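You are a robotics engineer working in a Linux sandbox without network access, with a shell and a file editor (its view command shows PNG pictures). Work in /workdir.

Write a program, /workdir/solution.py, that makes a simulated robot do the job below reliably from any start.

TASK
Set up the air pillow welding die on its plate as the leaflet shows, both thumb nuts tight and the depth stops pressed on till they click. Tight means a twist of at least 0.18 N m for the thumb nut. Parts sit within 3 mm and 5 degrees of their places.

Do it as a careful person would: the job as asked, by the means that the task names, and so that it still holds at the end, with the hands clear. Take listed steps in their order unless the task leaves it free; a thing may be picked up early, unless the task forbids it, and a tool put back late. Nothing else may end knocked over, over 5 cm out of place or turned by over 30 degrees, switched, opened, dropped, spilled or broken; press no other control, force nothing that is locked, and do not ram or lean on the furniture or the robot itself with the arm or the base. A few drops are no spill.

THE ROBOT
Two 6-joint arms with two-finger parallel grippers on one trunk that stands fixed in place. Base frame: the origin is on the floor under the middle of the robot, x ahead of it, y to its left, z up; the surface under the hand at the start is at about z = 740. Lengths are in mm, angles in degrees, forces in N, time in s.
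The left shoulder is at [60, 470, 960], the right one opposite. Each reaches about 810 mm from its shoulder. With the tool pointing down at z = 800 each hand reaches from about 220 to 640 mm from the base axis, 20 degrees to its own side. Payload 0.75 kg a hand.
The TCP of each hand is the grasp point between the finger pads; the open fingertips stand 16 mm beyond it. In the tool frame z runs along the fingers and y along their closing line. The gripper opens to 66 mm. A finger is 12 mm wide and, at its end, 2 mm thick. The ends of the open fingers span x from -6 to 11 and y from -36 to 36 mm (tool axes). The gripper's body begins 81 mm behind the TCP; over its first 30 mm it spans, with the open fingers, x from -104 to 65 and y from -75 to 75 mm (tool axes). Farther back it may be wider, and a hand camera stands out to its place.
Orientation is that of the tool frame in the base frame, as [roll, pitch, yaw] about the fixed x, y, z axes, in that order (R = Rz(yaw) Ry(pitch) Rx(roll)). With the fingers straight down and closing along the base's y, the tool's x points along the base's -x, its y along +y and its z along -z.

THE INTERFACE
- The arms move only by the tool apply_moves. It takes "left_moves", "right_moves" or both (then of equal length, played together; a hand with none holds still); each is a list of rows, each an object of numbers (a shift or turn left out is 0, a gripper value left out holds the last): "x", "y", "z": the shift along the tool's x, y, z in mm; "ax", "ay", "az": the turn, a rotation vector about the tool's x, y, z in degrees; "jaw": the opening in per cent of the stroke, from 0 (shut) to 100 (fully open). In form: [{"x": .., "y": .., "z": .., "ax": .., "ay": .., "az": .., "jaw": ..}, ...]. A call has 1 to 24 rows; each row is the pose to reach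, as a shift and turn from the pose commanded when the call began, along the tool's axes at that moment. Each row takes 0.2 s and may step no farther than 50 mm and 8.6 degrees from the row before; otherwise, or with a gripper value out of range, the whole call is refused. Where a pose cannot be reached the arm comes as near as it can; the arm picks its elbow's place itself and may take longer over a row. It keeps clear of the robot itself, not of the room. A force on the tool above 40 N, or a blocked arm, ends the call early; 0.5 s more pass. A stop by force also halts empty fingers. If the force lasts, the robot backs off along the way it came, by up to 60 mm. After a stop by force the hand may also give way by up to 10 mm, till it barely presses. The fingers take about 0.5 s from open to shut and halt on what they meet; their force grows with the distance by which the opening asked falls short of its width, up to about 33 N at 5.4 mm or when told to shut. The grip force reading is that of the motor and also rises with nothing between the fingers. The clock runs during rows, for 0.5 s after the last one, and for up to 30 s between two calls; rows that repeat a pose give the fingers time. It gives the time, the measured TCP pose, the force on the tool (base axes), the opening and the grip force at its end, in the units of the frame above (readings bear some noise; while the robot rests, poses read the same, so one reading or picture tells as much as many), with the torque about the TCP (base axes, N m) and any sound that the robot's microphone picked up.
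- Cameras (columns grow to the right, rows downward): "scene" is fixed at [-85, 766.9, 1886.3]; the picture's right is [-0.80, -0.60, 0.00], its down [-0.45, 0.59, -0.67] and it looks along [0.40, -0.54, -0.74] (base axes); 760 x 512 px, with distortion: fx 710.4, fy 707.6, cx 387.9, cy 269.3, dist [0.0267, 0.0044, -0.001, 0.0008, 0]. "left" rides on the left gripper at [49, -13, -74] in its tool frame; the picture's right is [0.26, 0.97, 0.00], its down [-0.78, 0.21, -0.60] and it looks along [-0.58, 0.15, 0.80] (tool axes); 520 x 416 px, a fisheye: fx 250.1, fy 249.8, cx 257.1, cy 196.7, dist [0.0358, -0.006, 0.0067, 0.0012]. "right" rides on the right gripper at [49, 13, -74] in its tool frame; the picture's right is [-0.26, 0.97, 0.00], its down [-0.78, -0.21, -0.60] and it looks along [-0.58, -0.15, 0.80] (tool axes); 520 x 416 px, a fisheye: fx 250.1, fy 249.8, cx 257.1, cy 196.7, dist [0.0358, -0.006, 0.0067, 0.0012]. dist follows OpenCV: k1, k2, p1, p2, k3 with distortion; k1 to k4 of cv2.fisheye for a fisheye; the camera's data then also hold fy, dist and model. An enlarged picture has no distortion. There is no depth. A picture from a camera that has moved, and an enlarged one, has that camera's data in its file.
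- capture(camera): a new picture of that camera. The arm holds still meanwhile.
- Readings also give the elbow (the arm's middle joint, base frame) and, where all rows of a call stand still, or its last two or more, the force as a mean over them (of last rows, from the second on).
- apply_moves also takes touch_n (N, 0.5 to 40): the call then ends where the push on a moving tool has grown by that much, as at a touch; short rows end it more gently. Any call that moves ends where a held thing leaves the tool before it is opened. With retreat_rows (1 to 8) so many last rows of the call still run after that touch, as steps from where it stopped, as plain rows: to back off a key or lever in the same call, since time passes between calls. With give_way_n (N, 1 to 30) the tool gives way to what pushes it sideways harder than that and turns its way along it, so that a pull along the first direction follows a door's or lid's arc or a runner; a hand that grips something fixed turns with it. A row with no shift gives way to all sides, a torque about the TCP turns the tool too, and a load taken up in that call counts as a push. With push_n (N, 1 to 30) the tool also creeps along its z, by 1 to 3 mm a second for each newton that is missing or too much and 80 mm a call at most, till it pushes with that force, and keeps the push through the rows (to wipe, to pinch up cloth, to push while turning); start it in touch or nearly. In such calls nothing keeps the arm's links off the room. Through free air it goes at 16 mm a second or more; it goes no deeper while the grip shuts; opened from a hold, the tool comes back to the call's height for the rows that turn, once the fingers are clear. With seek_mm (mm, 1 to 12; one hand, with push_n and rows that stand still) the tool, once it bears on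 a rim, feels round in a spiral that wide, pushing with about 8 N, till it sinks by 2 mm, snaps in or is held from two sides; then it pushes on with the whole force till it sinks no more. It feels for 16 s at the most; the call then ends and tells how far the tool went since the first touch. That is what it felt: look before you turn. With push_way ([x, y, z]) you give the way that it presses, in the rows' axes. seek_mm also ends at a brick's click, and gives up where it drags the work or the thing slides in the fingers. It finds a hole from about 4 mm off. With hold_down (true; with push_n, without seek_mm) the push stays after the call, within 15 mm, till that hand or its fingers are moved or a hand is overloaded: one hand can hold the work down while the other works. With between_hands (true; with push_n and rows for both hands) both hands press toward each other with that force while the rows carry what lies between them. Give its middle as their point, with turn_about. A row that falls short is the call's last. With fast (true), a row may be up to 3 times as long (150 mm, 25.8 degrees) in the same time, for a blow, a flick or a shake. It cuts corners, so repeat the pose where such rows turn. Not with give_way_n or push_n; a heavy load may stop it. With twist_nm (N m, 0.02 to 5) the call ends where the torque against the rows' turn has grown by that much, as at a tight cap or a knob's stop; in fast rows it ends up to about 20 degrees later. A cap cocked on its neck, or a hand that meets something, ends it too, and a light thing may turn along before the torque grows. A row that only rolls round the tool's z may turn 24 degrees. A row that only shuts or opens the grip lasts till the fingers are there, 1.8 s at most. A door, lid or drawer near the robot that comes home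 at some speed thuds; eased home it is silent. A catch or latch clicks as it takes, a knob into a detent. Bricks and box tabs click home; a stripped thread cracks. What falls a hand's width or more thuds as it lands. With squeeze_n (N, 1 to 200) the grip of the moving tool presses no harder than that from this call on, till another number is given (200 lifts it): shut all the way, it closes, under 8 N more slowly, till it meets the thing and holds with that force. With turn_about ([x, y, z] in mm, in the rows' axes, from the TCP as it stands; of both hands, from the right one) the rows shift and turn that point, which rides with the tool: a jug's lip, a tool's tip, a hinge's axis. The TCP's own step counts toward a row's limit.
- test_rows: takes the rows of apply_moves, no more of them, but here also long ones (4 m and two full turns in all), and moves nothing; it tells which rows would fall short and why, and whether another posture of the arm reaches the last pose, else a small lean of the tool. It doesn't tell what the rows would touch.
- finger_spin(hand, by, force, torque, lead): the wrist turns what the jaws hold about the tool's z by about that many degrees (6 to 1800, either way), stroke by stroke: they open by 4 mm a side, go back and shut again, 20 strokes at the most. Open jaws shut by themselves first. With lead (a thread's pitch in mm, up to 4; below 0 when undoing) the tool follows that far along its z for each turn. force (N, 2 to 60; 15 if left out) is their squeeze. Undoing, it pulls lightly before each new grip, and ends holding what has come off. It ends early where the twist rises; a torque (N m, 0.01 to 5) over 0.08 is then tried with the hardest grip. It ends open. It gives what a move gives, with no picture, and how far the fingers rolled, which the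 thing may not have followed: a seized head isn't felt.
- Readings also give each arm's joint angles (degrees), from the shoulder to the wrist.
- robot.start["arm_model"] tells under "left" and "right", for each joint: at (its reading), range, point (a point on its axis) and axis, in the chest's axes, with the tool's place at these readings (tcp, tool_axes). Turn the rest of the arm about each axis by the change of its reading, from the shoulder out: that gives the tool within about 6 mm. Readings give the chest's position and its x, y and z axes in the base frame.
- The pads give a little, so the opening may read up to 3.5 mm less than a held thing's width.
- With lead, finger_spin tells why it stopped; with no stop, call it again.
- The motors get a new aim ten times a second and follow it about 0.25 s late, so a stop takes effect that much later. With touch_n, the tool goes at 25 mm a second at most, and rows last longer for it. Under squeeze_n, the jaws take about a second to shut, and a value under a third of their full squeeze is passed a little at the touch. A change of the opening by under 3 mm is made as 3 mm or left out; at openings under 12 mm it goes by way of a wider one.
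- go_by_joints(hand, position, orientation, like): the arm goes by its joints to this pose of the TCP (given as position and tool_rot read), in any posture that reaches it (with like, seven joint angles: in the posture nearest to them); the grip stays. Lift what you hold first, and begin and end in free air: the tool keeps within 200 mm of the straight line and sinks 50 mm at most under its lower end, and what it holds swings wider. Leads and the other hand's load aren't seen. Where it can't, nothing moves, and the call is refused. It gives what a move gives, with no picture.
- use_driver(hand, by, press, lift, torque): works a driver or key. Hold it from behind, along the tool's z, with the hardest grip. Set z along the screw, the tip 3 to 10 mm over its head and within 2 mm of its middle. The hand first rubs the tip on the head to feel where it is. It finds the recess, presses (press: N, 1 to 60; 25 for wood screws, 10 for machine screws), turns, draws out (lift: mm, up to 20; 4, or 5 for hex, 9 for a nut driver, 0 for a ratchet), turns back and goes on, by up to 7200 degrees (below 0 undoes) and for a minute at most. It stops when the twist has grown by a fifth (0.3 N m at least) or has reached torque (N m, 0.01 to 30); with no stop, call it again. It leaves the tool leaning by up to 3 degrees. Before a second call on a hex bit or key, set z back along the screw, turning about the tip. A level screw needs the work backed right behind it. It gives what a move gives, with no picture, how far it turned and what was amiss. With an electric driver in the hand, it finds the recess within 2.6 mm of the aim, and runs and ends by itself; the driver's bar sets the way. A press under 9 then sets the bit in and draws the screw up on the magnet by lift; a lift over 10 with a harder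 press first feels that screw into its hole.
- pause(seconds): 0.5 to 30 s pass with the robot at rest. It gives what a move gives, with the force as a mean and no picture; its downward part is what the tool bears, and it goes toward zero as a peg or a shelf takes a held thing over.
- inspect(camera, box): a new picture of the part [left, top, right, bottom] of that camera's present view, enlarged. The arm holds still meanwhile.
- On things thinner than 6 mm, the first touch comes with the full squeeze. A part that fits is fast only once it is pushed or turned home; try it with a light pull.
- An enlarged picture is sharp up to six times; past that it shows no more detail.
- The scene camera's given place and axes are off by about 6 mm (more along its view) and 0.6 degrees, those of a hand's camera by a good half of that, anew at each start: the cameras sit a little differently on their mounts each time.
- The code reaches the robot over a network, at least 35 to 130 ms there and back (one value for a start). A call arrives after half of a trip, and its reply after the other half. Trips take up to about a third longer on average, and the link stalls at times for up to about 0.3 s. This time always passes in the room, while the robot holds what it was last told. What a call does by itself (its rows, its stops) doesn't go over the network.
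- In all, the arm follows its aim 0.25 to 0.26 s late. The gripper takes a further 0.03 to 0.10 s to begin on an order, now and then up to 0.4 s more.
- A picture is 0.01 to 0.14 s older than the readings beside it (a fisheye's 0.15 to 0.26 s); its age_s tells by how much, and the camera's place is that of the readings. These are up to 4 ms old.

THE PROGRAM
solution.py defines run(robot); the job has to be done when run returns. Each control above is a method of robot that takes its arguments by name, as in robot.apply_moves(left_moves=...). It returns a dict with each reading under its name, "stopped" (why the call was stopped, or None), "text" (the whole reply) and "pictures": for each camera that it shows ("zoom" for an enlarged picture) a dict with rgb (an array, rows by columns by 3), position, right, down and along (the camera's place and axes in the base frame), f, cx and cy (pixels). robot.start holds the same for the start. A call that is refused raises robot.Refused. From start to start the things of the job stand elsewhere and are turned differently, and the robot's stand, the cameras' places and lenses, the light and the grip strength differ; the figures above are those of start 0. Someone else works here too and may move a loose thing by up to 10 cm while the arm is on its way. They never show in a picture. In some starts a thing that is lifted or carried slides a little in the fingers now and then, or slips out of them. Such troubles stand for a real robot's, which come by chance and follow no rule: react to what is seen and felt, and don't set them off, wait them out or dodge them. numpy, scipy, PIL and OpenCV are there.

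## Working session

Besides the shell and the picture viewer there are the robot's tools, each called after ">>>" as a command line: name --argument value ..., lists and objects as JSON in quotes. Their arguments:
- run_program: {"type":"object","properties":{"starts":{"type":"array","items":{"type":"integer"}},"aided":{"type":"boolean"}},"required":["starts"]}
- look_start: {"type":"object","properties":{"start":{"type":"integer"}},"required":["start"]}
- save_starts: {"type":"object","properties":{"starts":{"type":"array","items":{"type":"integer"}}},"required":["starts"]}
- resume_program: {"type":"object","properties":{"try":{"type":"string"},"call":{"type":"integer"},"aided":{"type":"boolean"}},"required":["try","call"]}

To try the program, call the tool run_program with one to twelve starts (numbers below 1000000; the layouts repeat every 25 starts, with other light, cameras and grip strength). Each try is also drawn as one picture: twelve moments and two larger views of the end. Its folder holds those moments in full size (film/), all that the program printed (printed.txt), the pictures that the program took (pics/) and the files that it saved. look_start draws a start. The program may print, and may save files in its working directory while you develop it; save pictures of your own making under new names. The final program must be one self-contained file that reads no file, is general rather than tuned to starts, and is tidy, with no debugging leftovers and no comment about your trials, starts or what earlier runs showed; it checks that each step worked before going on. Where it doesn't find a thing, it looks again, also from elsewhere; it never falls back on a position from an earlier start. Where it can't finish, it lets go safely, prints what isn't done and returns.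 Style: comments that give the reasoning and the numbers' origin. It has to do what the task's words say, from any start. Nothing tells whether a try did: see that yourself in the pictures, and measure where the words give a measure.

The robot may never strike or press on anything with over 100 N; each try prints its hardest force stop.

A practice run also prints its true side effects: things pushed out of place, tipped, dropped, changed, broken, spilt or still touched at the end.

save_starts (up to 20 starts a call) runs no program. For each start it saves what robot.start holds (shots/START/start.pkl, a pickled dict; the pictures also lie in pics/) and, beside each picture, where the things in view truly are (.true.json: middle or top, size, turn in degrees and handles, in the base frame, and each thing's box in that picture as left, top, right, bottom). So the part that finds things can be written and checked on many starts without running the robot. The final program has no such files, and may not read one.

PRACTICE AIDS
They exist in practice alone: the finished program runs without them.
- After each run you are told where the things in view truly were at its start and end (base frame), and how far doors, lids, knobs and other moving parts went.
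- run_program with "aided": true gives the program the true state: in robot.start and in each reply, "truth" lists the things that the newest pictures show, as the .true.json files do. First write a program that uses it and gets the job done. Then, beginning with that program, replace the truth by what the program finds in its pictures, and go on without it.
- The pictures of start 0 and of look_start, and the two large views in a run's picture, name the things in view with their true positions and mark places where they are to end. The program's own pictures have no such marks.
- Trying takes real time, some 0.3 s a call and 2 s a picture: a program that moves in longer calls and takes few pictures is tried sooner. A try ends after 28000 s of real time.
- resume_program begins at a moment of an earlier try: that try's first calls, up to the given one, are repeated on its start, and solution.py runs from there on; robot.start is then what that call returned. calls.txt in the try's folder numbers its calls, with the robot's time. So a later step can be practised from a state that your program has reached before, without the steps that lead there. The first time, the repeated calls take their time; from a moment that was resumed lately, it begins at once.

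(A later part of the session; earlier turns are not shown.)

```bash
cd /workdir && cat src/core.py src/job1.py
```

```text
# ---------------------------------------------------------------- calibration
class Calibration:
    """Kalman filter over each arm's errors and the plate's place, fed by what the hand cameras see.

    Per arm: six joint offsets, the camera's shift and turn on its mount, and a shift of the shoulder.
    The table top at z = 740 fixes the height and the level of the frame.
    """
    ARM = [1.0, 1.2, 1.2, 2, 2, 2] + [3.5] * 3 + [0.35] * 3 + [4] * 3
    AT = {'left': 0, 'right': 15}

    def __init__(self, start):
        self.x = np.zeros(33)
        self.P = np.diag(np.square(self.ARM * 2 + [20, 20, 5]))
        self.mount = {h: inv(read_pose(start, h)) @ View(start['pictures'][h], mat=np.ones(3)).given for h in SIDE}

    def errors(self, hand, x=None):
        return (self.x if x is None else x)[self.AT[hand]:][:15]

    def tip(self, hand, q, x=None):
        e = self.errors(hand, x)
        return pose(p=e[12:]) @ fk(hand, q + e[:6]) @ TIP

    def camera_in_tip(self, hand, x=None):
        return inv(TIP) @ self.mount[hand] @ untwist(self.errors(hand, x)[6:12])

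    def camera(self, hand, q, x=None):
        return self.tip(hand, q, x) @ self.camera_in_tip(hand, x)

    def joints(self, hand, T):
        """Joint readings at which the tip truly is at T."""
        e = self.errors(hand)
        return ik(hand, pose(p=-e[12:]) @ T @ inv(TIP)) - e[:6]

    def plate(self, x=None):
        x = self.x if x is None else x
        return pose(rz(x[32]), (x[30], x[31], TABLE))

    def loosen_plate(self, mm, degrees):
        self.P[30:, 30:] += np.diag(np.square([mm, mm, degrees]))

    def slope(self, model, x):
        back = inv(model(x))
        return np.stack([twist(back @ model(x + 0.01 * e)) / 0.01 for e in np.eye(len(x))], 1)

    def doubt(self, model, noise):
        """Covariance of the pose that `model` predicts, with the `noise` that no parameter explains."""
        J = self.slope(model, self.x)
        return J @ self.P @ J.T + np.diag(np.square(noise))

    def learn(self, model, noise, seen, cov):
        """Takes in a pose that was fitted with doubt(model, noise) as its prior."""
        x = self.x
        for _ in range(2):
            J = self.slope(model, x)
            S = J @ self.P @ J.T + np.diag(np.square(noise))
            K = self.P @ J.T @ np.linalg.inv(S)
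            x = self.x + K @ (twist(inv(model(x)) @ seen) + J @ (x - self.x))
        w, V = np.linalg.eigh(S - cov)
        self.x, self.P = x, self.P - K @ (V * np.maximum(w, 0)) @ V.T @ K.T


# ---------------------------------------------------------------- arms
class Trouble(Exception):
    """A step did not work out."""


class Arm:
    """One arm, moved by the true pose of the middle of its fingertips."""
    GIVE = np.array([0.72, 0.24, 0.22, 0.7, 0.7, 2.0])  # degrees by which each joint yields to 1 N m

    def __init__(self, rig, hand):
        self.rig, self.hand, self.cal = rig, hand, rig.cal
        self.aim = self.goal = self.q
        self.mat = self.lens = self.load = None
        self.force = np.zeros(3)

    def joints_at(self, T):
        """The pose reading resolves the joints more finely than their own readings do."""
        coarse, fine = read_q(self.rig.reading, self.hand), ik(self.hand, T)
        return fine if np.abs(fine - coarse).max() < 2 else coarse

    @property
    def q(self):
        return self.joints_at(read_pose(self.rig.reading, self.hand))

    @property
    def tip(self):
        return self.cal.tip(self.hand, self.q)

    @property
    def width(self):
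        return self.rig.reading[self.hand + '_width']

    def sag(self, q):
        """Degrees by which the joints yield to the weight of arm and load, and to the work that the tip pushes on."""
        at = lambda q: (fk(self.hand, q) @ TIP)[:3, 3] / 1000
        levers = np.array([at(q + 0.01 * e) - at(q) for e in np.eye(6)]) / np.radians(0.01)
        upper = UPPER @ [np.cos(np.radians(q[1])), np.sin(np.radians(q[1]))]
        fore = FORE * np.cos(np.radians(q[1] + q[2] - 90))
        # The hand weighs like 0.25 kg at the tip, and the links add their own share.
        weight = 9.81 * (0.25 + (self.load.mass if self.load else 0))
        links = [0, 0.0031 * upper + 0.0016 * fore - 0.18, 0.0015 * fore - 0.08, 0, 0, 0]
        return links - self.GIVE * (levers @ (self.force + [0, 0, weight]))

    def play(self, q):
        """Degrees by which friction lets each joint rest to either side of that; the shoulder's grows with its load."""
        return np.array([0.24, 0.33 + 0.35 * abs(self.sag(q)[1]), 0.32, 0.08, 0.08, 0.22])

    def joints_for(self, T):
        q = self.cal.joints(self.hand, T)
        if np.isnan(q).any():
            raise Trouble('a pose is out of reach')
        return q

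    def send(self, aim):
        T = fk(self.hand, aim)
        try:
            reply = self.rig.call('go_by_joints', hand=self.hand, position=T[:3, 3].tolist(),
                                  orientation=Rot.from_matrix(T[:3, :3]).as_euler('xyz', degrees=True).tolist(),
                                  like=np.insert(aim, 2, 0).tolist())
        except Trouble:  # a wide turn of the wrist is refused
            return self.rows(self.between(self.aim, aim, 45))
        return self.sent(aim, reply)

    def between(self, a, b, pace):
        """Joint angles from a to b, in rows of at most `pace` mm and 8 degrees."""
        poses = [fk(self.hand, q) for q in np.linspace(a, b, 9)]
        steps = np.array([twist(inv(P) @ Q) for P, Q in zip(poses, poses[1:])]).reshape(-1, 2, 3)
        count = 8 * (np.linalg.norm(steps, axis=2) / [pace, 8]).max()
        return list(np.linspace(a, b, int(count) + 2)[1:])

    def sent(self, aim, reply):
        self.aim = aim
        if reply['stopped']:
            self.aim = self.goal = self.q
        return self.checked(reply)

    def checked(self, reply):
        if self.load and self.width < 2.5:  # the thinnest part, a rule's blade, reads 5.6 mm
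            kind, self.load = self.load.kind, None
            raise Trouble(f'a {kind} has slipped out of the fingers')
        return reply

    def rows(self, aims, jaw=None, **options):
        """Plays joint angles as rows, in calls short enough to turn the tool by less than half a turn."""
        while True:
            back, rows = inv(fk(self.hand, self.aim)), []
            for aim in aims[:22]:
                rows.append(dict(zip(('x', 'y', 'z', 'ax', 'ay', 'az'), twist(back @ fk(self.hand, aim)).round(3).tolist())))
                if jaw is not None:
                    rows[-1]['jaw'] = jaw
            reply = self.sent(aim, self.rig.call('apply_moves', **{self.hand + '_moves': rows}, **options))
            aims = aims[22:]
            if reply['stopped'] or not len(aims):
                return reply

    def go(self, T):
        """Goes to T, aiming beyond it by what sag and friction will take away."""
        self.goal = goal = self.joints_for(T)
        self.force = np.zeros(3)
        return self.send(goal - self.sag(goal) + (self.play(goal) + [0, 0, 0.18, 0, 0, 0.08]) * np.clip((goal - self.q) / 0.3, -1, 1))

    def step(self, T, gain=0.8):
        """A short move to T: each joint's aim takes up its slack, then adds the way and most of the last miss."""
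        q, goal = self.q, self.joints_for(T)
        d = goal - self.goal + gain * (self.goal - q)
        way = np.sign(d) * (np.abs(d) > 0.03)
        self.goal = goal
        self.send(self.aim + way * np.maximum(0.87 * self.play(q) + way * (q - self.aim - self.sag(q)), 0) + d)
        return self.rest()

    def glide(self, stops, pace=4):
        """Moves through stops, each a pose and a force to push with there.

        Every joint takes up its slack in a row of its own before it has to move, or the tip would swerve.
        """
        aims, here = [self.aim], self.q - self.sag(self.q)
        for T, self.force in stops:
            self.goal = self.joints_for(T)
            there = self.goal - self.sag(self.goal)
            slack = self.play(self.goal) * np.clip((there - here) / 0.1, -1, 1)
            aims += self.between(aims[-1], here + slack, 45) + self.between(here + slack, there + slack, pace)
            here = there
        return self.rows(aims[1:] + aims[-1:])

    def miss(self, T, points=np.zeros((1, 3))):
        """How far the worst of some points of the tip frame is from its place: sideways, and too high."""
        d = move(self.tip, points) - move(T, points)
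        return np.linalg.norm(d[:, :2], axis=1).max(), d[:, 2].mean()

    def settle(self, T, sideways, height, points=np.zeros((1, 3)), tries=12):
        for _ in range(tries):
            off, high = self.miss(T, points)
            if off < sideways and abs(high) < height:
                return True
            self.step(T)
            sideways *= 1.04
        return False

    def jaws(self, opening, **options):
        return self.rows([self.aim], jaw=float(np.clip(opening / 0.66, 0, 100)), **options)

    def roll(self, spin, **options):
        """Turns the wrist alone to the angle `spin`, in rows of under 24 degrees."""
        self.goal = np.r_[self.goal[:5], spin]
        count = int(abs(spin - self.aim[5]) / 23.5) + 1
        return self.rows(np.linspace(self.aim, np.r_[self.aim[:5], spin], count + 1)[1:], **options)

    def rest(self):
        return self.checked(self.rig.call('pause', seconds=0.5))  # the joints are still coming to rest when a move returns

    def look(self, at=None, size=0):
        """The whole picture, or an enlarged one of `size` mm around the point `at`, with the camera's true pose."""
        if at is None:
            time.sleep(0.3)  # a fisheye's picture is up to 0.26 s old
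            picture = self.rig.call('capture', camera=self.hand)['pictures'][self.hand]
            mat = table_colour(picture['rgb'])
            self.mat, self.lens = self.mat if mat is None else mat, picture
        else:
            whole = View(self.lens, self.cal.camera(self.hand, self.q), self.mat)
            half = np.clip(size * whole.f[0] / np.linalg.norm(at - whole.pose[:3, 3]) / 2, 44, 200)
            u, v = np.clip(whole.project(at), half, np.array(whole.rgb.shape[1::-1]) - half)
            box = [int(u - half), int(v - half), int(u + half), int(v + half)]
            picture = self.rig.call('inspect', camera=self.hand, box=box)['pictures']['zoom']
        view = View(picture, mat=self.mat)
        view.hand, view.width = self.hand, self.width
        view.q = self.joints_at(view.given @ inv(self.cal.mount[self.hand]))
        return self.rig.place(view)


def fingers(tip, width):
    return [(FINGERS[s], tip @ pose(p=(0, s * width / 2, 0))) for s in (-1, 1)]


class Rig:
    def __init__(self, robot):
        self.robot, self.reading, self.clicked = robot, robot.start, False
        self.cal = Calibration(robot.start)
        self.arms = {h: Arm(self, h) for h in SIDE}

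    def call(self, name, **options):
        try:
            reply = getattr(self.robot, name)(**options)
        except self.robot.Refused as refusal:
            raise Trouble(f'the robot refused a move: {refusal}') from None
        if 'left_position' in reply:
            self.reading = reply
        self.clicked |= any(sound in str(reply.get('heard')) for sound in ('snap', 'click'))
        return reply

    def place(self, view):
        """Gives a view the pose that the calibration now holds for it."""
        view.tip = self.cal.tip(view.hand, view.q)
        view.pose = view.tip @ self.cal.camera_in_tip(view.hand)
        view.fingers = fingers(view.tip, view.width)
        return view

    def see_fingers(self, view):
        """The fingertips in the picture tell how the camera sits on its mount."""
        model, noise = (lambda x: inv(self.cal.camera_in_tip(view.hand, x))), [0.3, 0.2, 0.3, 0.15, 0.15, 0.15]
        self.place(view)
        group = [(pieces[:1], T) for pieces, T in fingers(np.eye(4), view.width)]
        view.fingers = [(pieces[1:], T) for pieces, T in view.fingers]
        fit = fit_pose([view], group, view.tip, self.cal.doubt(model, noise), spans=(24, 12, 6, 3, 2))
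        if fit.share > 0.5:
            self.cal.learn(model, noise, inv(view.pose) @ fit.T, fit.cov)
        return fit

    def see_plate(self, views, group, others=()):
        """Fits the plate, with what is on it, to pictures from one pose and learns from that."""
        first = views[0]
        model = lambda x: inv(self.cal.camera(first.hand, first.q, x)) @ self.cal.plate(x)
        noise = [0.5, 0.5, 0.6, 0.1, 0.1, 0.1]
        for view in views:
            self.place(view)
        doubt = self.cal.doubt(model, noise)
        spans = (25, 16, 10, 6, 3, 2) if np.trace(doubt[:3, :3]) > 25 else (8, 4, 2, 2)
        fit = fit_pose(views, group, self.cal.plate(), doubt, others, spans)
        if fit.share > 0.5 and fit.count > 40:
            seen = inv(first.pose) @ fit.T
            self.cal.learn(model, noise, seen, fit.cov)
            for view in views:
                self.place(view)
            fit.T = first.pose @ seen
        return fit


# ---------------------------------------------------------------- finding things
CELL = 2.0


def clear_of(view, bodies=()):
    """The pixels in which neither the fingers nor any of the bodies show."""
    mask = np.ones(view.rgb.shape[:2], np.uint8)
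    for pieces, T in view.fingers + list(bodies):
        for p in pieces:
            a, b = p.points[p.edges[:, 0]], p.points[p.edges[:, 1]]
            points = move(T, np.vstack([a + (b - a) * k for k in np.linspace(0, 1, 6)]))
            uv = view.project(points[(points - view.pose[:3, 3]) @ view.pose[:3, 2] > 0])
            if len(uv):
                cv2.fillConvexPoly(mask, cv2.convexHull(uv.astype(np.int32)), 0)
    return cv2.erode(mask, np.ones((7, 7)))


def votes(views, P, ignored=()):
    """For each material, in how many views each of the points P shows it, apart from the bodies to be ignored."""
    total = {}
    for view in views:
        uv = view.project(P).astype(np.float32)
        sample = lambda image: cv2.remap(image.astype(np.float32), uv[..., 0], uv[..., 1], cv2.INTER_LINEAR)
        weight = view.inside(uv) * sample(clear_of(view, ignored)) * (np.linalg.norm(P - view.pose[:3, 3], axis=-1) < 480)
        like = likeness(view.rgb * view.gain)
        like['green'] *= view.rgb[..., 1] * view.gain[1] > 0.45  # the robot's black parts mirror the mat dimly
        for name, image in like.items():
            total[name] = total.get(name, 0) + weight * sample(image)
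    return total


def best_views(views, point, count=3):
    """The views that show a point nearest and clear of the fingers."""
    def worth(view):
        uv = view.project(point + np.array([[0, 0, 0], [12, 0, 0], [-12, 0, 0], [0, 12, 0], [0, -12, 0], [0, 0, 20]]))
        uv = uv[view.inside(uv, 8)].astype(int)
        return clear_of(view)[uv[:, 1], uv[:, 0]].sum() / np.linalg.norm(point - view.pose[:3, 3])
    return sorted(views, key=worth, reverse=True)[:count]


def resting(kind, down):
    """A part's pose when it lies on its own direction `down`, with the middle of its footprint at the origin."""
    axis = np.cross(down, [0, 0, -1]) + [1e-9, 0, 0]
    R = rotm(np.degrees(np.arctan2(np.hypot(*down[:2]), -down[2])) * unit(axis))
    P = CLOUDS[kind] @ R.T
    return pose(R, -np.r_[(P.min(0) + P.max(0))[:2] / 2, P[:, 2].min()])


# The faces of each part's hull that it can come to lie on when it topples.
TOPPLED = {kind: [resting(kind, down) for down in faces] for kind, faces in {
    'corner': [(-1, 0, 0), (0, -1, 0), (26, 0, 5), (0, 26, 5), (-26, -26, 23), (0, 0, 1)],
    'long': [(0, 26, 5)], 'short': [(0, 26, 5)], 'bar': [(0, 1, 0)],
    'ring': [(1, 0, 0)], 'button': [(1, 0, 0)], 'nut': [(1, 0, 0), (0, 0, 1)], 'stop': [(1, 0, 0), (0, 0, 1)]}.items()}


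def upright(T):
    return T[2, 2] > 0.8


def lowest(kind, T):
    return move(T, CLOUDS[kind])[:, 2].min()


def grounded(kind, T):
    """A fitted pose, raised as far as it takes to keep the part out of the mat."""
    return lifted(T, max(TABLE - lowest(kind, T), 0))


def at_rest(kind, T):
    """Whether a part lies on the mat and leans on nothing: then its middle is as low as in one of its rests."""
    z = move(T, CLOUDS[kind])[:, 2] - TABLE
    return abs(z.min()) < 4 and any(abs(z.mean() - z.min() - move(rest, CLOUDS[kind])[:, 2].mean()) < 2
                                    for rest in [np.eye(4)] + TOPPLED[kind])


def spun(kind, T, angle):
    """A part's pose after a turn about the vertical through its middle."""
    middle = move(T, CLOUDS[kind].mean(0))
    return pose(rz(angle), middle) @ pose(p=-middle) @ T


class Part:
    """A loose part, with how well it matched the pictures."""
    def __init__(self, kind, T, share=1.0, count=0):
        self.kind, self.T, self.share, self.count = kind, T, share, count


class Blob:
    """Neighbouring cells over a floor that show one colour from all sides."""
    def __init__(self, colour, cells, floor):
        (x, y), (a, b), angle = cv2.minAreaRect(cells.astype(np.float32))
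        self.colour, self.middle, self.size = colour, np.array([x, y, floor]), len(cells)
        self.length, self.angle = max(a, b), angle + 90 * (b > a)

    def may_be(self, kind):
        return COLOUR[kind] == self.colour and self.length < 1.3 * np.ptp(CLOUDS[kind], axis=0).max() + 25

    def rests(self, kind, rests):
        """Guesses at a part that lies on the blob's floor in one of its rests."""
        for rest in rests:
            length = np.ptp(move(rest, CLOUDS[kind])[:, :2], axis=0).max()
            span = LIKE_AFTER.get(kind, 1) if abs(rest[2, 2]) > 0.8 else 360
            for turn in range(0, span * (self.length > 0.6 * length - 6), 45 if length < 60 else 180):
                T = pose(rz(self.angle + turn), self.middle)
                yield kind, rest, T, looseness(T)

    def tumbles(self, kind, views, others, relief):
        """Guesses at a part that lies anyhow: poses in which it fills the space that shows its colour in all views.

        They climb there by random steps, each from a random start.
        """
        centre = CLOUDS[kind].mean(0)
        points = CHANCE.choice(CLOUDS[kind], 100) - centre
        radius = np.linalg.norm(points, axis=1).max()
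        corner, side = np.r_[self.middle[:2] - 1.5 * radius - 20, TABLE - 2], int(1.5 * radius + 20)
        P = corner + CELL * np.moveaxis(np.indices((side, side, 45)), 0, -1)
        flat = P.reshape(side, -1, 3)
        seen = votes(views, flat, [body for body in others if body[0][0].colour == self.colour != 'pale'])
        worth = (2 * seen[self.colour] - sum(seen.values())).reshape(P.shape[:3])
        worth[P[..., 2] < relief.top[2][relief.cells(P.reshape(-1, 3))].reshape(worth.shape) - 4] = -len(views)

        def rate(R, p):
            voxels = np.rint((points @ R.transpose(0, 2, 1) + p[:, None] - corner) / CELL).astype(int)
            return worth[tuple(np.clip(voxels, 0, np.array(worth.shape) - 1).T)].mean(0)

        if radius > 40:  # a long part runs along the blob
            R = Rot.from_euler('ZYX', CHANCE.uniform(-1, 1, (300, 3)) * [8, 25, 180] + [self.angle, 0, 0], degrees=True)
        else:
            R = Rot.random(300, CHANCE)
        R, p = R.as_matrix(), self.middle + [0, 0, 10] + CHANCE.normal(0, 5, (300, 3))
        rating = rate(R, p)
        for step in np.geomspace(7, 0.7, 150):
            turn = CHANCE.normal(0, step, (300, 3)) / [min(radius, 20), radius, radius]
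            R1, p1 = R @ Rot.from_rotvec(turn).as_matrix(), p + CHANCE.normal(0, step / 2, (300, 3))
            better = rate(R1, p1) > rating
            R[better], p[better] = R1[better], p1[better]
            rating[better] = rate(R[better], p[better])
        chosen, axes = [], slice(0 if kind == 'corner' else 2, 3)
        for i in np.argsort(-rating)[:np.count_nonzero(rating > 0.3)]:
            if len(chosen) < 10 and all(np.abs(R[i][:, axes] - R[j][:, axes]).max() > 0.35 for j in chosen):
                chosen.append(i)
                yield kind, pose(p=-centre), pose(R[i], p[i]), [5, 5, 5, 12, 12, 12]


def identify(views, guesses, others):
    """Of the guesses, the part that explains most of the outline seen, and explains it best."""
    best = Part(None, None, 0.0)
    for kind, rest, T, sigma in guesses:
        fit = fit_pose(views, [(SHAPES[kind], rest)], T, sigma, others, (10, 5, 3, 2))
        if fit.count > 15 and fit.count * fit.share ** 2 > best.count * best.share ** 2:
            best = Part(kind, grounded(kind, fit.T @ rest), fit.share, fit.count)
    return best


def looseness(T):
    """How far a part may be from a pose guessed for it: the mat holds it level, the plate's pins and pockets don't."""
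    return [8, 8, 0.7, 0.3, 0.3, 12] if T[2, 3] < TABLE + 5 else [8, 8, 3, 5, 5, 12]
```

```bash
cd /workdir && cat src/job2.py
```

```text
# ---------------------------------------------------------------- planning
class Relief:
    """The height of all that stands on the table, also widened by some safety margins."""
    CORNER, SIZE = np.array([100.0, -700.0]), (450, 700)

    def __init__(self, bodies, clutter=None):
        top = np.full(self.SIZE, TABLE, np.float32) if clutter is None else clutter.copy()
        for kind, T in bodies:
            P = move(T, CLOUDS[kind])
            np.maximum.at(top, self.cells(P), P[:, 2].astype(np.float32))
        self.top = {r: cv2.dilate(top, cv2.getStructuringElement(cv2.MORPH_ELLIPSE, (r + 1, r + 1))) for r in (2, 6, 12, 24)}

    @classmethod
    def cells(cls, P):
        return tuple(np.clip(np.rint((P[..., :2] - cls.CORNER) / CELL).astype(int), 0, np.array(cls.SIZE) - 1).T)

    @classmethod
    def grid(cls):
        return np.stack(np.meshgrid(*map(np.arange, cls.SIZE), indexing='ij'), -1) * CELL + cls.CORNER

    def gap(self, P, margin):
        return (P[:, 2] - self.top[margin][self.cells(P)]).min()


def hand_points(width):
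    shift = {s: np.array([0, s * width / 2, 0]) for s in (-1, 1)}
    return (np.vstack([FINGER_CLOUD[s] + shift[s] for s in shift]),
            np.vstack([ROOT_CLOUD[s] + shift[s] for s in shift] + [BODY_CLOUD]))


class Hold:
    """A way to hold a part: the tip's pose in the part's frame, the width there, what it costs extra, and by how
    much wider the fingers come. A rough hold is only good for bringing the part to a free spot of the mat."""
    def __init__(self, T, width, extra=0.0, spare=14, rough=False):
        self.T, self.width, self.extra, self.spare, self.rough = T, width, extra, spare, rough
        self.tilt = round(np.degrees(np.arctan2(T[0, 2], -T[2, 2])))  # dev


def holds(height, width, tilts, azimuth=0):
    return [Hold(pose(tool(azimuth, tilt), (0, 0, height + abs(tilt) / 15)), width) for tilt in tilts]


def holds_for_lying(kind):
    """Across a round part at any slant, and, only to bring it nearer, over its two ends."""
    radius, _, length = CLOUDS[kind].max(0)
    slants = (50, 70, 90, 110, 130, 140, -40, -50, -70, -90, -110, -130)
    return ([Hold(pose(tool(0, slant), (0, 0, length / 2 + 1)) @ pose(p=(0, 0, 2.5)), 2 * radius) for slant in slants]
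            + [Hold(inv(TOPPLED[kind][0]) @ hold.T, length, 1) for hold in holds(radius - 3.5, 0, (0, 24, -24, 44, 50), 90)])


# Where the fingertips find room on each edge of a part's base: the way that they point, and their x and y.
FLANGES = {'corner': [(180, 10, 8), (-90, 8, 10), (0, -10, -7), (90, -7, -10), (225, 9, 9)],
           'long': [(90, 0, -1.5)], 'short': [(90, 0, -1.5)], 'bar': [(90, 0, -4)]}


def flange_holds(kind):
    """By the two faces of the base, on the edge that is uppermost when the part has toppled."""
    thickness = 10 if kind == 'bar' else 8
    return [Hold(pose(rz(way - 90) @ rx(90), (x, y, thickness / 2)) @ hold.T, thickness, spare=10, rough=True)
            for way, x, y in FLANGES[kind] for turn in (0, 180) for hold in holds(0, 0, (0, 20, -20, 40, 50), turn)]


def rough_holds(kind, T):
    """Holds from above on a part that lies anyhow: across where it is narrowest, near its middle and far down if may be."""
    P = move(T, CLOUDS[kind])
    widths = np.array([np.ptp(P @ rz(a)[:, 1]) for a in range(0, 180, 5)])
    narrow = 5 * np.flatnonzero((widths < 50) & (widths < np.minimum(np.roll(widths, 1), np.roll(widths, -1)) + 0.15))
    for azimuth in narrow[::len(narrow) // 19 + 1]:
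        frame = pose(rz(azimuth), P.mean(0))
        Q, back = move(inv(frame), P), inv(T) @ frame
        for share in (0, 0.15, -0.15, 0.3, -0.3):
            x = share * np.ptp(Q[:, 0])
            slab, narrower, wider = (Q[abs(Q[:, 0] - x) < half] for half in (5, 3, 10))
            taper = np.ptp(wider[:, 1]) - np.ptp(narrower[:, 1])  # the jaws would squeeze a wedge out
            for i, z in enumerate(np.arange(slab[:, 2].min() + 3, slab[:, 2].max() - 3.5, 4.5)):
                y = slab[slab[:, 2] > z, 1]
                for turn, tilt, spare in product((0, 180), (0, 20, -20, 40, 50, 53), (14, 7)):
                    # A little chance keeps a hold that has failed from being tried over and over.
                    extra = (0.7 * i + taper + abs(share) * 6 + abs(x) * MASS[kind] / 5 + abs(tilt) / 25 + 14 / spare
                             + CHANCE.random())
                    tip = pose(tool(turn, tilt), (x, (y.min() + y.max()) / 2, z + abs(tilt) / 15))
                    yield Hold(back @ tip, np.ptp(y), extra, spare, True)


MASS = {'corner': 0.13, 'long': 0.5, 'short': 0.23, 'ring': 0.07, 'button': 0.04, 'bar': 0.08, 'nut': 0.01, 'stop': 0.01}  # kg
HOVER = 55  # a part this high clears the others, which are 34 mm high at most, by 21 mm
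TILTS = (0, 8, -8, 16, -16, 24, -24, 32, -32, 38, 44, 50, 53)  # beyond these the hand's body would meet the table
# The fingertips reach well down a part, so that it may slide a little and still be held.
HOLDS = {
    'corner': [Hold(pose(tool(a, t), (1.4, 1.4, 19)), 6, abs(t) / 16) for a in (135, -45) for t in TILTS[:7]],
    'long': holds(14, 6, TILTS), 'short': holds(14, 6, TILTS), 'bar': holds(3, 20, TILTS), 'nut': holds(3, 25, TILTS),
    'ring': holds(7, 30, TILTS), 'button': holds(7, 18, TILTS) + holds(12, 18, TILTS[-2:]),
    'stop': holds(7, 18, TILTS) + holds(11, 18, TILTS[-2:]),
}
LYING_HOLDS = {kind: flange_holds(kind) if kind in FLANGES else holds_for_lying(kind) for kind in HOLDS}


def like_turns(kind, T):
    """The turns after which a part at T looks as before. Lying, the two tubes are also the same end for end."""
    if kind in LIKE_AFTER or abs(T[2, 2]) > 0.8:
        return np.array([pose(rz(a)) for a in range(0, 360, LIKE_AFTER.get(kind, 10))])
    ends = [np.eye(4)] + [pose(rx(180), (0, 0, 26))] * (kind in ('ring', 'button'))
    return np.array([end @ pose(rz(a)) for end in ends for a in (0, 180)])


class Step:
    """A part's pose over its seat: tipped by `angle` towards `way`, about the point `pivot` mm along that way,
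    which is shifted along it and raised. The hand pushes along the way and downward with so many newtons."""
    def __init__(self, way, pivot, angle, shift, height, along=0.0, down=0.0):
        way = unit(np.r_[way[:2], 0.0])
        self.T = pose(rotm(angle * np.cross([0, 0, 1], way)), (pivot + shift) * way + [0, 0, height]) @ pose(p=-pivot * way)
        self.angle, self.force = angle, along * way - [0, 0, down]


PIN_TOP = {'ring': 10, 'button': 12, 'stop': 12, 'bar': 21, 'nut': 11}  # over the seat


def way_in(kind, hand, seat):
    """The stages by which a part goes onto its seat. Each is a list of steps, the first of which is in free air.

    Pockets and holes are square-edged and only 0.6 to 1 mm wider than what goes in, which is less than the
    arms can hit. So a part comes in tipped and some 2.5 mm off, dips its low edge in, is pushed up against the
    wall or pin and then set level. It is tipped towards the shoulder, since that saves reach.
    """
    inward = move(inv(seat), SHOULDER[hand])
    across = np.array([0, np.sign(inward[1])])
    stage = lambda way, pivot, *steps: [Step(way, pivot, *step) for step in steps]
    level = (4, 0.5, 1.5, 3, 4), (0, 0.3, 0, 1.5, 5)
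    if kind == 'corner':
        return [stage((1, 1), 24, (10, -3.2, 12), (10, -3.2, 3.5, 0, 1.5), (10, 0.5, 3, 4, 1.5), *level)]
    if kind in RULES:  # lengthwise first, to get between the corners' walls, which are 34 mm high
        half = CLOUDS[kind][:, 0].max()
        low, down = 35 - half * np.sin(np.radians(6.6)), half / 30  # a long rule takes more force to be brought level
        return [stage((1, 0), half, (6.6, -3.5, 38), (6.6, -3.5, low), (6.6, 1, low, 2), (0, 1, 27, 1, 2), (0, 0, 19)),
                stage(across, 8, (12, -2.5, 12), (12, -2.5, 5, 0, down), (12, 0.5, 4.5, 4, down), *level)]
    top = PIN_TOP[kind]
    on = (15, 2.3, top + 3), (15, 2.3, top - 0.5, 0, 1.5), (15, 0, top - 2, -2.5, 1.5), (5, 0, top - 3, -1.5, 2.5)
    if kind == 'bar':  # between the long rules, onto the stud, then from one side of the stud to the other over the two pins
        return [stage(across, 0, (15, 2.3, 31), *on, (0, 0, 14, -0.5, 1), (0, 0.5, 10, 2), (0, 0.5, 8, 2, 2), (0, -0.5, 7, -3, 2), (0, 0, 0, 0, 4))]
    return [stage(inward, 0, *on, (0, 0, top - 4, -0.5, 3), *[(0, 0, 0, 0, 3)] * (kind in ('ring', 'button')))]


class Place:
    """Where a part belongs in the plate's frame, and how the part lies there once it is in."""
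    def __init__(self, kind, x, y, z, yaw=0):
        self.kind, self.T, self.seat = kind, pose(rz(yaw), (x, y, z)), None
        self.done = False


def leaflet():
    """The places in the leaflet's order."""
    return ([Place('corner', 66 * i, 121 * j, 10, yaw) for i, j, yaw in ((1, 1, 0), (-1, 1, 90), (-1, -1, 180), (1, -1, -90))]
            + [Place('long', 75 * s, 0, 10, -90 * s) for s in (1, -1)]
            + [Place('short', 0, 130 * s, 10, 90 - 90 * s) for s in (1, -1)]
            + [Place('ring', -26, 99, 18)]
            + [Place('button', x, 0, 18) for x in (0, 42, -42)]
            + [Place('bar', 0, y, 18) for y in (55, -55)]
            + [Place('nut', 0, y, 28) for y in (55, -55)]
            + [Place('stop', 50 * s, 156 * s, 18) for s in (1, -1)])


def strain(q):
    """How awkward postures are: a straight elbow or wrist, or a joint near its end."""
    _, shoulder, elbow, roll, pitch, spin = np.moveaxis(q, -1, 0)
    over = lambda x: np.maximum(x, 0)
    fine = (shoulder < 69.2) & (elbow > 32) & (elbow < 170) & (pitch > 7) & (pitch < 120) & (abs(roll) < 165) & (abs(spin) < 165)
    return np.where(fine, over(shoulder - 65) + over(50 - elbow) / 12 + over(25 - pitch) / 8 + over(abs(spin) - 145) / 10
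                    + abs(roll) / 60, np.inf)


class Way:
    """A cost, and the pose of a part at which a grip has it; with a skew, the jaws first turn it by so much to that pose."""
    def __init__(self, cost=np.inf, T=None, skew=0):
        self.cost, self.T, self.skew = cost, T, skew


def cheapest(options):
    return min(options, key=lambda option: option.cost, default=Way())


def opening(hold, skew):
    """The opening to come with; it is wider for a part that lies askew between the fingers."""
    return min(hold.width + hold.spare + 0.8 * abs(skew), 66)


class Planner:
    """Rates grips, each a hand and a hold, on a part among the other things."""
    def __init__(self, cal, relief, kind):
        self.cal, self.relief, self.kind = cal, relief, kind

    def effort(self, hand, hold, poses):
        """What a hold costs, obstacles aside, in each like turn of a part at each of a stack of poses."""
        tips = poses[:, None] @ (like_turns(self.kind, poses[0]) @ hold.T)
        return strain(self.cal.joints(hand, tips)) + np.where(tips[..., 2, 2] < -0.55, 6 * (1 - tips[..., 2, 2] ** 2), np.inf) + hold.extra

    def crowding(self, hand, tip, width):
        """What it costs to be close to other things, or to be at the end of reach just above."""
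        tips, body = (move(tip, P) for P in hand_points(width))
        if self.relief.gap(tips, 2) < 0.5 or self.relief.gap(body, 6) < 6:
            return np.inf
        return (1.0 * (self.relief.gap(tips, 6) < 0.5) + 0.3 * (self.relief.gap(tips, 12) < 0.5)
                + 1.0 * (self.relief.gap(body, 12) < 14) + 0.1 * strain(self.cal.joints(hand, lifted(tip, HOVER))))

    def rate(self, hand, hold, poses, width):
        """The best like turn for a hold in which a part goes through some poses; the way has the first of them."""
        best, efforts = Way(), self.effort(hand, hold, np.array(poses)).mean(0)
        for effort, turn in sorted(zip(efforts, like_turns(self.kind, poses[0])), key=lambda pair: pair[0]):
            if effort >= best.cost:
                break
            cost = effort + max(self.crowding(hand, T @ turn @ hold.T, width) for T in poses)
            best = cheapest([best, Way(cost, poses[0] @ turn)])
        return best

    def ways(self, grips, rate):
        return {grip: way for grip in grips for way in [rate(*grip)] if way.cost < np.inf}

    def at(self, grips, T, skew=0):
        return self.ways(grips, lambda hand, hold: self.rate(hand, hold, [T], opening(hold, skew)))

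    def takes(self, grips, T):
        """Ways to take a part. One that is hard to get at is taken askew, as the jaws turn it when they shut."""
        best = {}
        for skew in (0, 15, -15, 30, -30):
            turned = spun(self.kind, T, skew)
            if skew == 0 or cheapest(best.values()).cost > 7 and self.relief.gap(move(turned, CLOUDS[self.kind]), 2) > -2:
                for grip, way in self.at(grips, turned, skew).items():
                    best[grip] = cheapest([best.get(grip, Way()), Way(way.cost + abs(skew) / 8, way.T, skew)])
        return best

    def rough_takes(self, T):
        """Some of the best ways to take a part anyhow."""
        holds, ways = list(rough_holds(self.kind, T)), {}
        tips = T @ np.array([hold.T for hold in holds]).reshape(-1, 4, 4)
        efforts = [(effort + hold.extra, hand, hold) for hand in SIDE
                   for effort, hold in zip(strain(self.cal.joints(hand, tips)), holds) if effort < np.inf]
        for effort, hand, hold in sorted(efforts, key=lambda entry: entry[0]):
            cost = effort + self.crowding(hand, T @ hold.T, opening(hold, 0)) if len(ways) < 20 else np.inf
            if cost < np.inf:
                ways[hand, hold] = Way(cost, T)
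        return ways

    def seats(self, grips, T):
        """Ways to put a part on a seat, which it enters tipped."""
        tipped = {hand: T @ max(way_in(self.kind, hand, T)[-1][::-1], key=lambda step: step.angle).T for hand in SIDE}
        return self.ways(grips, lambda hand, hold: self.rate(hand, hold, [T, tipped[hand]], hold.width + 7))

    def anywhere(self, grips, spots, near, handy=520):
        """Ways to set a part down on whichever spot is best: not far from a point, and easy to reach again."""
        def rate(hand, hold):
            far = np.linalg.norm(spots[:, :3, 3] - near, axis=1) / 300 + np.maximum(remoteness(spots[:, :3, 3]) - handy, 0) / 20
            order = np.argsort(far + self.effort(hand, hold, spots).min(1))[:8]
            return cheapest(Way(way.cost + far[i], way.T) for i in order for way in [self.rate(hand, hold, [spots[i]], opening(hold, 0))])
        return self.ways(grips if len(spots) else [], rate)

    def least(self, ways, spots):
        """For each spot, a lower bound of the cost of a carry between there and one of the ways."""
        return np.min([way.cost + self.effort(*grip, spots).min(1) for grip, way in ways.items()], axis=0)


class Carry:
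    """A grip with its ways at the start and at the end."""
    def __init__(self, grip, take, put):
        (self.hand, self.hold), self.take, self.end, self.cost = grip, take, put.T, take.cost + put.cost


def best_carry(takes, puts):
    return cheapest(Carry(grip, takes[grip], puts[grip]) for grip in takes if grip in puts)
```

```bash
cd /workdir && cat src/job3.py
```

```text
# ---------------------------------------------------------------- the bench
def alone(kind):
    return [(SHAPES[kind], np.eye(4))]


def stand(hand, x, y, z, azimuth=0, tilt=0):
    """A pose given for the left hand, mirrored for the right one."""
    return pose(tool(azimuth * SIDE[hand], tilt), (x, y * SIDE[hand], z))


def raised(hand, T, height):
    """A tip pose that is higher, and as much nearer to the shoulder as the arm's length calls for."""
    T, inward = lifted(T, height), unit(np.r_[(SHOULDER[hand] - T[:3, 3])[:2], 0])
    while reach(hand, T @ inv(TIP)) > 590:
        T = pose(p=5 * inward) @ T
    return T


NOTHING, NO_FORCE = np.zeros((0, 3)), np.zeros(3)
PARK = (280, 480, 960)
# Stands from which a hand's camera sees the middle of the table, its near edge, and that hand's side of it.
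FAR_LOOKS = [(350, 150, 950), (440, 250, 950), (500, 130, 860, -45), (480, 140, 880, -130), (520, 40, 880, -60, 25)]
NEAR_LOOKS = [(380, 130, 860, -60), (330, 100, 860, -150), (280, 60, 880)]
SIDE_LOOKS = [(560, 270, 950), (680, 330, 900, -20, 30), (600, 430, 930, 0, 15), (470, 440, 950), (330, 430, 950),
              (300, 280, 950, 20)]
# The colours that rule out a part of a colour. Brass mirrors light, so pale does not rule it out.
RIVALS = {'brass': ('green', 'blue', 'red'), 'blue': ('green', 'red'), 'red': ('green', 'blue'),
          'pale': ('green', 'blue', 'red', 'brass')}


class Bench:
    """What stands where, and how the arms get about without touching it."""
    def __init__(self, robot):
        self.rig = Rig(robot)
        self.cal, self.arms = self.rig.cal, self.rig.arms
        self.loose, self.places = [], leaflet()
        self.clutter = self.free = self.home = None

    def bodies(self, skip=None, plate=True):
        return ([(p.kind, p.T) for p in self.loose if p is not skip]
                + [(p.kind, self.cal.plate() @ p.seat) for p in self.places if p.seat is not None and p is not skip]
                + [('plate', self.cal.plate())] * plate)

    def shapes(self, point, skip=None, plate=True):
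        """The bodies that may hide something around a point."""
        return [(SHAPES[kind], T) for kind, T in self.bodies(skip, plate) if np.linalg.norm(T[:3, 3] - point) < 300]

    def relief(self, skip=None):
        return Relief(self.bodies(skip), self.clutter)

    def missing(self):
        """The kinds of which fewer are known than the leaflet still calls for."""
        return [kind for kind in HOLDS if sum(p.kind == kind for p in self.loose)
                < sum(p.kind == kind and p.seat is None for p in self.places)]

    def park(self, but=None):
        for hand, arm in self.arms.items():
            if arm is not but and np.linalg.norm(arm.tip[:3, 3] - stand(hand, *PARK)[:3, 3]) > 30:
                self.follow(arm, stand(hand, *PARK))

    def travel(self, arm, T):
        self.park(but=arm)
        self.follow(arm, T)

    def follow(self, arm, T):
        """Goes to T by the joints, over higher waypoints where the straight way would come too low."""
        relief, here = self.relief(), arm.tip
        points = np.vstack([*hand_points(arm.width), arm.load.points() if arm.load else NOTHING])[::3]

        def clear(a, b):
            qa, qb = arm.joints_for(a), arm.joints_for(b)
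            between = np.linspace(qa, qb, int(np.abs(qb - qa).max() / 1.5) + 3)[1:-1]
            return min(relief.gap(move(self.cal.tip(arm.hand, q), points), 12) for q in between) > 12

        for up, down in ((0, 0), (0, 25), (25, 0), (25, 25), (50, 50), (90, 90), (140, 140)):
            stops = [here] + [raised(arm.hand, here, up)] * (up > 0) + [raised(arm.hand, T, down)] * (down > 0) + [T]
            if clear(stops[up > 0], stops[-1 - (down > 0)]):
                break
        for stop in stops[1:]:
            if (arm.glide([(stop, NO_FORCE)], 25) if arm.load else arm.go(stop))['stopped']:
                raise Trouble('an arm was stopped on its way')

    def hover_over(self, point, sides, height):
        """Brings an open hand over a point, from so many sides in turn; yields its arm each time."""
        relief, points, options = self.relief(), np.vstack(hand_points(66)), []
        for hand in SIDE:
            for azimuth in range(0, 360, 20):
                for tilt in (0, 15, 30, 45):
                    T = pose(tool(azimuth, tilt), point) @ pose(p=(0, 0, -height / np.cos(np.radians(tilt))))
                    cost = strain(self.cal.joints(hand, T)) + tilt / 30
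                    if cost < np.inf and relief.gap(move(T, points), 12) > 10:
                        options.append((cost, azimuth, self.arms[hand], T))
        for _ in range(sides):
            if options:
                _, azimuth, arm, T = min(options, key=lambda option: option[0])
                options = [option for option in options if abs(wrap(option[1] - azimuth)) > 70]
                self.travel(arm, T)
                arm.jaws(66)
                yield arm

    def see_plate(self, views, held=()):
        fit = self.rig.see_plate(views, alone('plate'), self.shapes(self.cal.plate()[:3, 3], plate=False) + list(held))
        note('plate', share=fit.share, count=fit.count, x=self.cal.x.copy())  # dev
        return fit.share > 0.5 and fit.count > 40

    def find_plate(self, view):
        """Searches a picture for a pale rectangle of the plate's size with mat around it."""
        P = np.dstack([Relief.grid()[::3, ::3], np.full((150, 234), TABLE + 16)])
        seen, scores = votes([view], P), []
        offsets = np.stack(np.meshgrid(*[np.arange(-38, 39) * 3 * CELL] * 2, indexing='ij'), -1)
        for yaw in self.cal.x[32] + np.arange(-90, 90, 4):
            out = (np.abs(offsets @ rz(yaw)[:2, :2]) - [100, 172]).max(-1)
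            score = sum(cv2.filter2D(image, -1, mask / mask.sum(), borderType=cv2.BORDER_CONSTANT) for image, mask in (
                (seen['pale'] + seen['brass'] - seen['green'], (out < 0) & (out > -40)),
                (seen['green'] - seen['pale'], (out > 0) & (out < 25))))
            scores.append((score.max(), *P[np.unravel_index(score.argmax(), score.shape)][:2], yaw))
        before = self.cal.x.copy(), self.cal.P.copy()
        self.cal.x[30:] = max(scores)[1:]
        self.cal.P[30:], self.cal.P[:, 30:] = 0, 0
        self.cal.loosen_plate(20, 5)
        if self.see_plate([view]):
            return True
        self.cal.x, self.cal.P = before
        return False

    def orient_plate(self, views):
        """Only the dark boss tells the plate's ends apart."""
        seen = votes(views, move(self.cal.plate(), np.array([[[-26, 99, 24], [26, -99, 24]]])))
        boss = (seen['dark'] - seen['pale'])[0]
        self.cal.x[32] = wrap(self.cal.x[32] + 180 * (boss[0] < boss[1]))

    def calibrate_cameras(self):
        for hand, arm in self.arms.items():
            arm.go(stand(hand, *PARK))
        for arm in self.arms.values():
            arm.jaws(66)
            self.rig.see_fingers(arm.look())
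            arm.jaws(20)
            self.rig.see_fingers(arm.look(arm.tip[:3, 3], 60))
            arm.jaws(66)

    def survey(self):
        """Looks at the plate, which also calibrates the arms, and then over all the table."""
        first, views, found = self.home is None, [], False
        near = not first and self.cal.plate()[0, 3] < 450
        self.park()
        self.cal.loosen_plate(3, 1)
        for hand, arm in self.arms.items():
            arm.jaws(66)
            for look in NEAR_LOOKS * (not first) + FAR_LOOKS + SIDE_LOOKS:
                arm.go(stand(hand, *look))
                views.append(arm.look())
                if look in (NEAR_LOOKS if near else FAR_LOOKS) or not found:
                    found |= self.see_plate(views[-1:]) or not found and self.find_plate(views[-1])
            arm.go(stand(hand, *PARK))
        if not found:
            raise Trouble('the plate is not to be seen')
        views = [self.rig.place(view) for view in views]
        if first:
            self.orient_plate(views)
            self.home = self.cal.plate()
            self.find_standing(views)
        else:
            self.loose = [part for part in self.loose if self.measure(part, best_views(views, part.T[:3, 3]))]
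        self.map_clutter(views)
        if self.missing():
            self.find_missing(views)
            self.map_clutter(views)

    def measure(self, part, views):
        """Fits a known part anew; False if it is not there."""
        frame = pose(p=np.r_[part.T[:2, 3], lowest(part.kind, part.T)])
        rest = inv(frame) @ part.T
        if frame[2, 3] < TABLE + 5:  # each fit begins at the mat, or the errors in height would add up
            frame[2, 3] = TABLE
        fit = fit_pose(views, [(SHAPES[part.kind], rest)], frame, looseness(frame), self.shapes(frame[:3, 3], part), (16, 8, 4, 2))
        note('spot', kind=part.kind, T0=part.T, T=fit.T @ rest, share=fit.share, count=fit.count)  # dev
        if fit.share < 0.5 or fit.count < 16:
            return False
        part.T = grounded(part.kind, fit.T @ rest)
        return True

    def floor(self):
        """Points all over the mat and the plate, and which of them are on the plate's rim with the label."""
        P = np.dstack([Relief.grid(), np.full(Relief.SIZE, TABLE)])
        x, y, _ = np.moveaxis(move(inv(self.cal.plate()), P), -1, 0)
        on_plate = (abs(x) < 104) & (abs(y) < 176)
        P[on_plate, 2] += 18
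        return P, on_plate & (x < -78) & (abs(y) < 95)

    def blobs(self, views, colour, height=4):
        """Patches at a height over the floor that show a colour from all sides and belong to no known part."""
        P, label = self.floor()
        known = self.bodies(plate=False)
        seen = votes(views, P + [0, 0, height], [(SHAPES[kind], T) for kind, T in known if COLOUR[kind] == colour])
        against = sum(seen[rival] for rival in RIVALS[colour]) + seen['pale'] * (P[..., 2] > TABLE)
        within = (P[..., 0] > 200) & (abs(P[..., 1]) < 660) & (remoteness(P) < 810)
        mask = (seen[colour] > 1.2) & (against < 0.25 * seen[colour]) & within & (Relief(known).top[6] < P[..., 2] + height - 3)
        mask &= ~(label & (colour == 'brass') & (height < 10))  # the yellow label looks like brass
        mask = cv2.morphologyEx(mask.astype(np.uint8), cv2.MORPH_CLOSE, np.ones((3, 3)))
        number, patches = cv2.connectedComponents(cv2.morphologyEx(mask, cv2.MORPH_OPEN, np.ones((3, 3))))
        cells = sorted((P[patches == i] for i in range(1, number)), key=len, reverse=True)
        return [Blob(colour, c[:, :2], np.median(c[:, 2])) for c in cells if 15 < len(c) < 2500]

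    def find_standing(self, views):
        """Finds the parts that stand on the mat, as they all do at first."""
        for blob in [blob for colour in RIVALS for blob in self.blobs(views, colour)]:
            guesses = [guess for kind in HOLDS if blob.may_be(kind) for guess in blob.rests(kind, [np.eye(4)])]
            part = identify(best_views(views, blob.middle), guesses, self.shapes(blob.middle))
            note('blob', colour=blob.colour, at=blob.middle, n=blob.size, found=(part.kind, part.share, part.count))  # dev
            self.loose += [part] * (part.share > 0.55)

    def find_missing(self, views):
        """Looks closely at whatever may be a missing part: on the floor first, then higher, where it lies on other things."""
        for colour, height in product(RIVALS, (4, 16, 28)):
            wanted = lambda: [kind for kind in self.missing() if COLOUR[kind] == colour]
            for blob in self.blobs(views, colour, height)[:6] if wanted() else []:
                kinds, others = [kind for kind in wanted() if blob.may_be(kind)], self.shapes(blob.middle)
                if not kinds:
                    continue
                close = [arm.look() for arm in self.hover_over(blob.middle, 3, 70 + height)]
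                close += best_views(views, blob.middle, 4 - len(close))
                part = identify(close, [guess for kind in kinds for guess in blob.rests(kind, [np.eye(4)] + TOPPLED[kind])], others)
                rested = (part.kind, part.share, part.count)  # dev
                if part.share < 0.85:
                    other = identify(close, [guess for kind in kinds for guess in blob.tumbles(kind, close, others, Relief(self.bodies()))], others)
                    part = other if other.count * other.share ** 2 > 1.25 * part.count * part.share ** 2 else part
                note('close', colour=colour, height=height, at=blob.middle, n=blob.size, rested=rested, found=(part.kind, part.share, part.count), T=part.T, blob=dict(vars(blob)), views=[v.q for v in close], state=freeze(self))  # dev
                self.loose += [part] * (part.share > 0.45)

    def map_clutter(self, views):
        """Maps the bare mat and the things that are no parts: a spot is taken if no view shows mat there."""
        P = self.floor()[0] + [0, 0, 4]
        seen = votes(views, P)
        self.free = (seen['green'] > 0.5) | (Relief(self.bodies()).top[24] > TABLE + 1)
        other = (sum(seen.values()) > 0.8) & ~self.free & (P[..., 0] > 320) & (np.abs(P[..., 1]) < 560)
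        inward = cv2.distanceTransform(cv2.morphologyEx(other.astype(np.uint8), cv2.MORPH_OPEN, np.ones((3, 3))), cv2.DIST_L2, 3)
        # An unknown thing is taken to be as high as a part at its edge, and to rise inward as the leaflet does.
        self.clutter = (TABLE + np.minimum(34 * (inward > 0) + 2.5 * CELL * inward, 300)).astype(np.float32)
        self.clutter[(P[..., 0] < 135) & (abs(P[..., 1]) < 250)] = TABLE + 400  # the robot's own trunk
```

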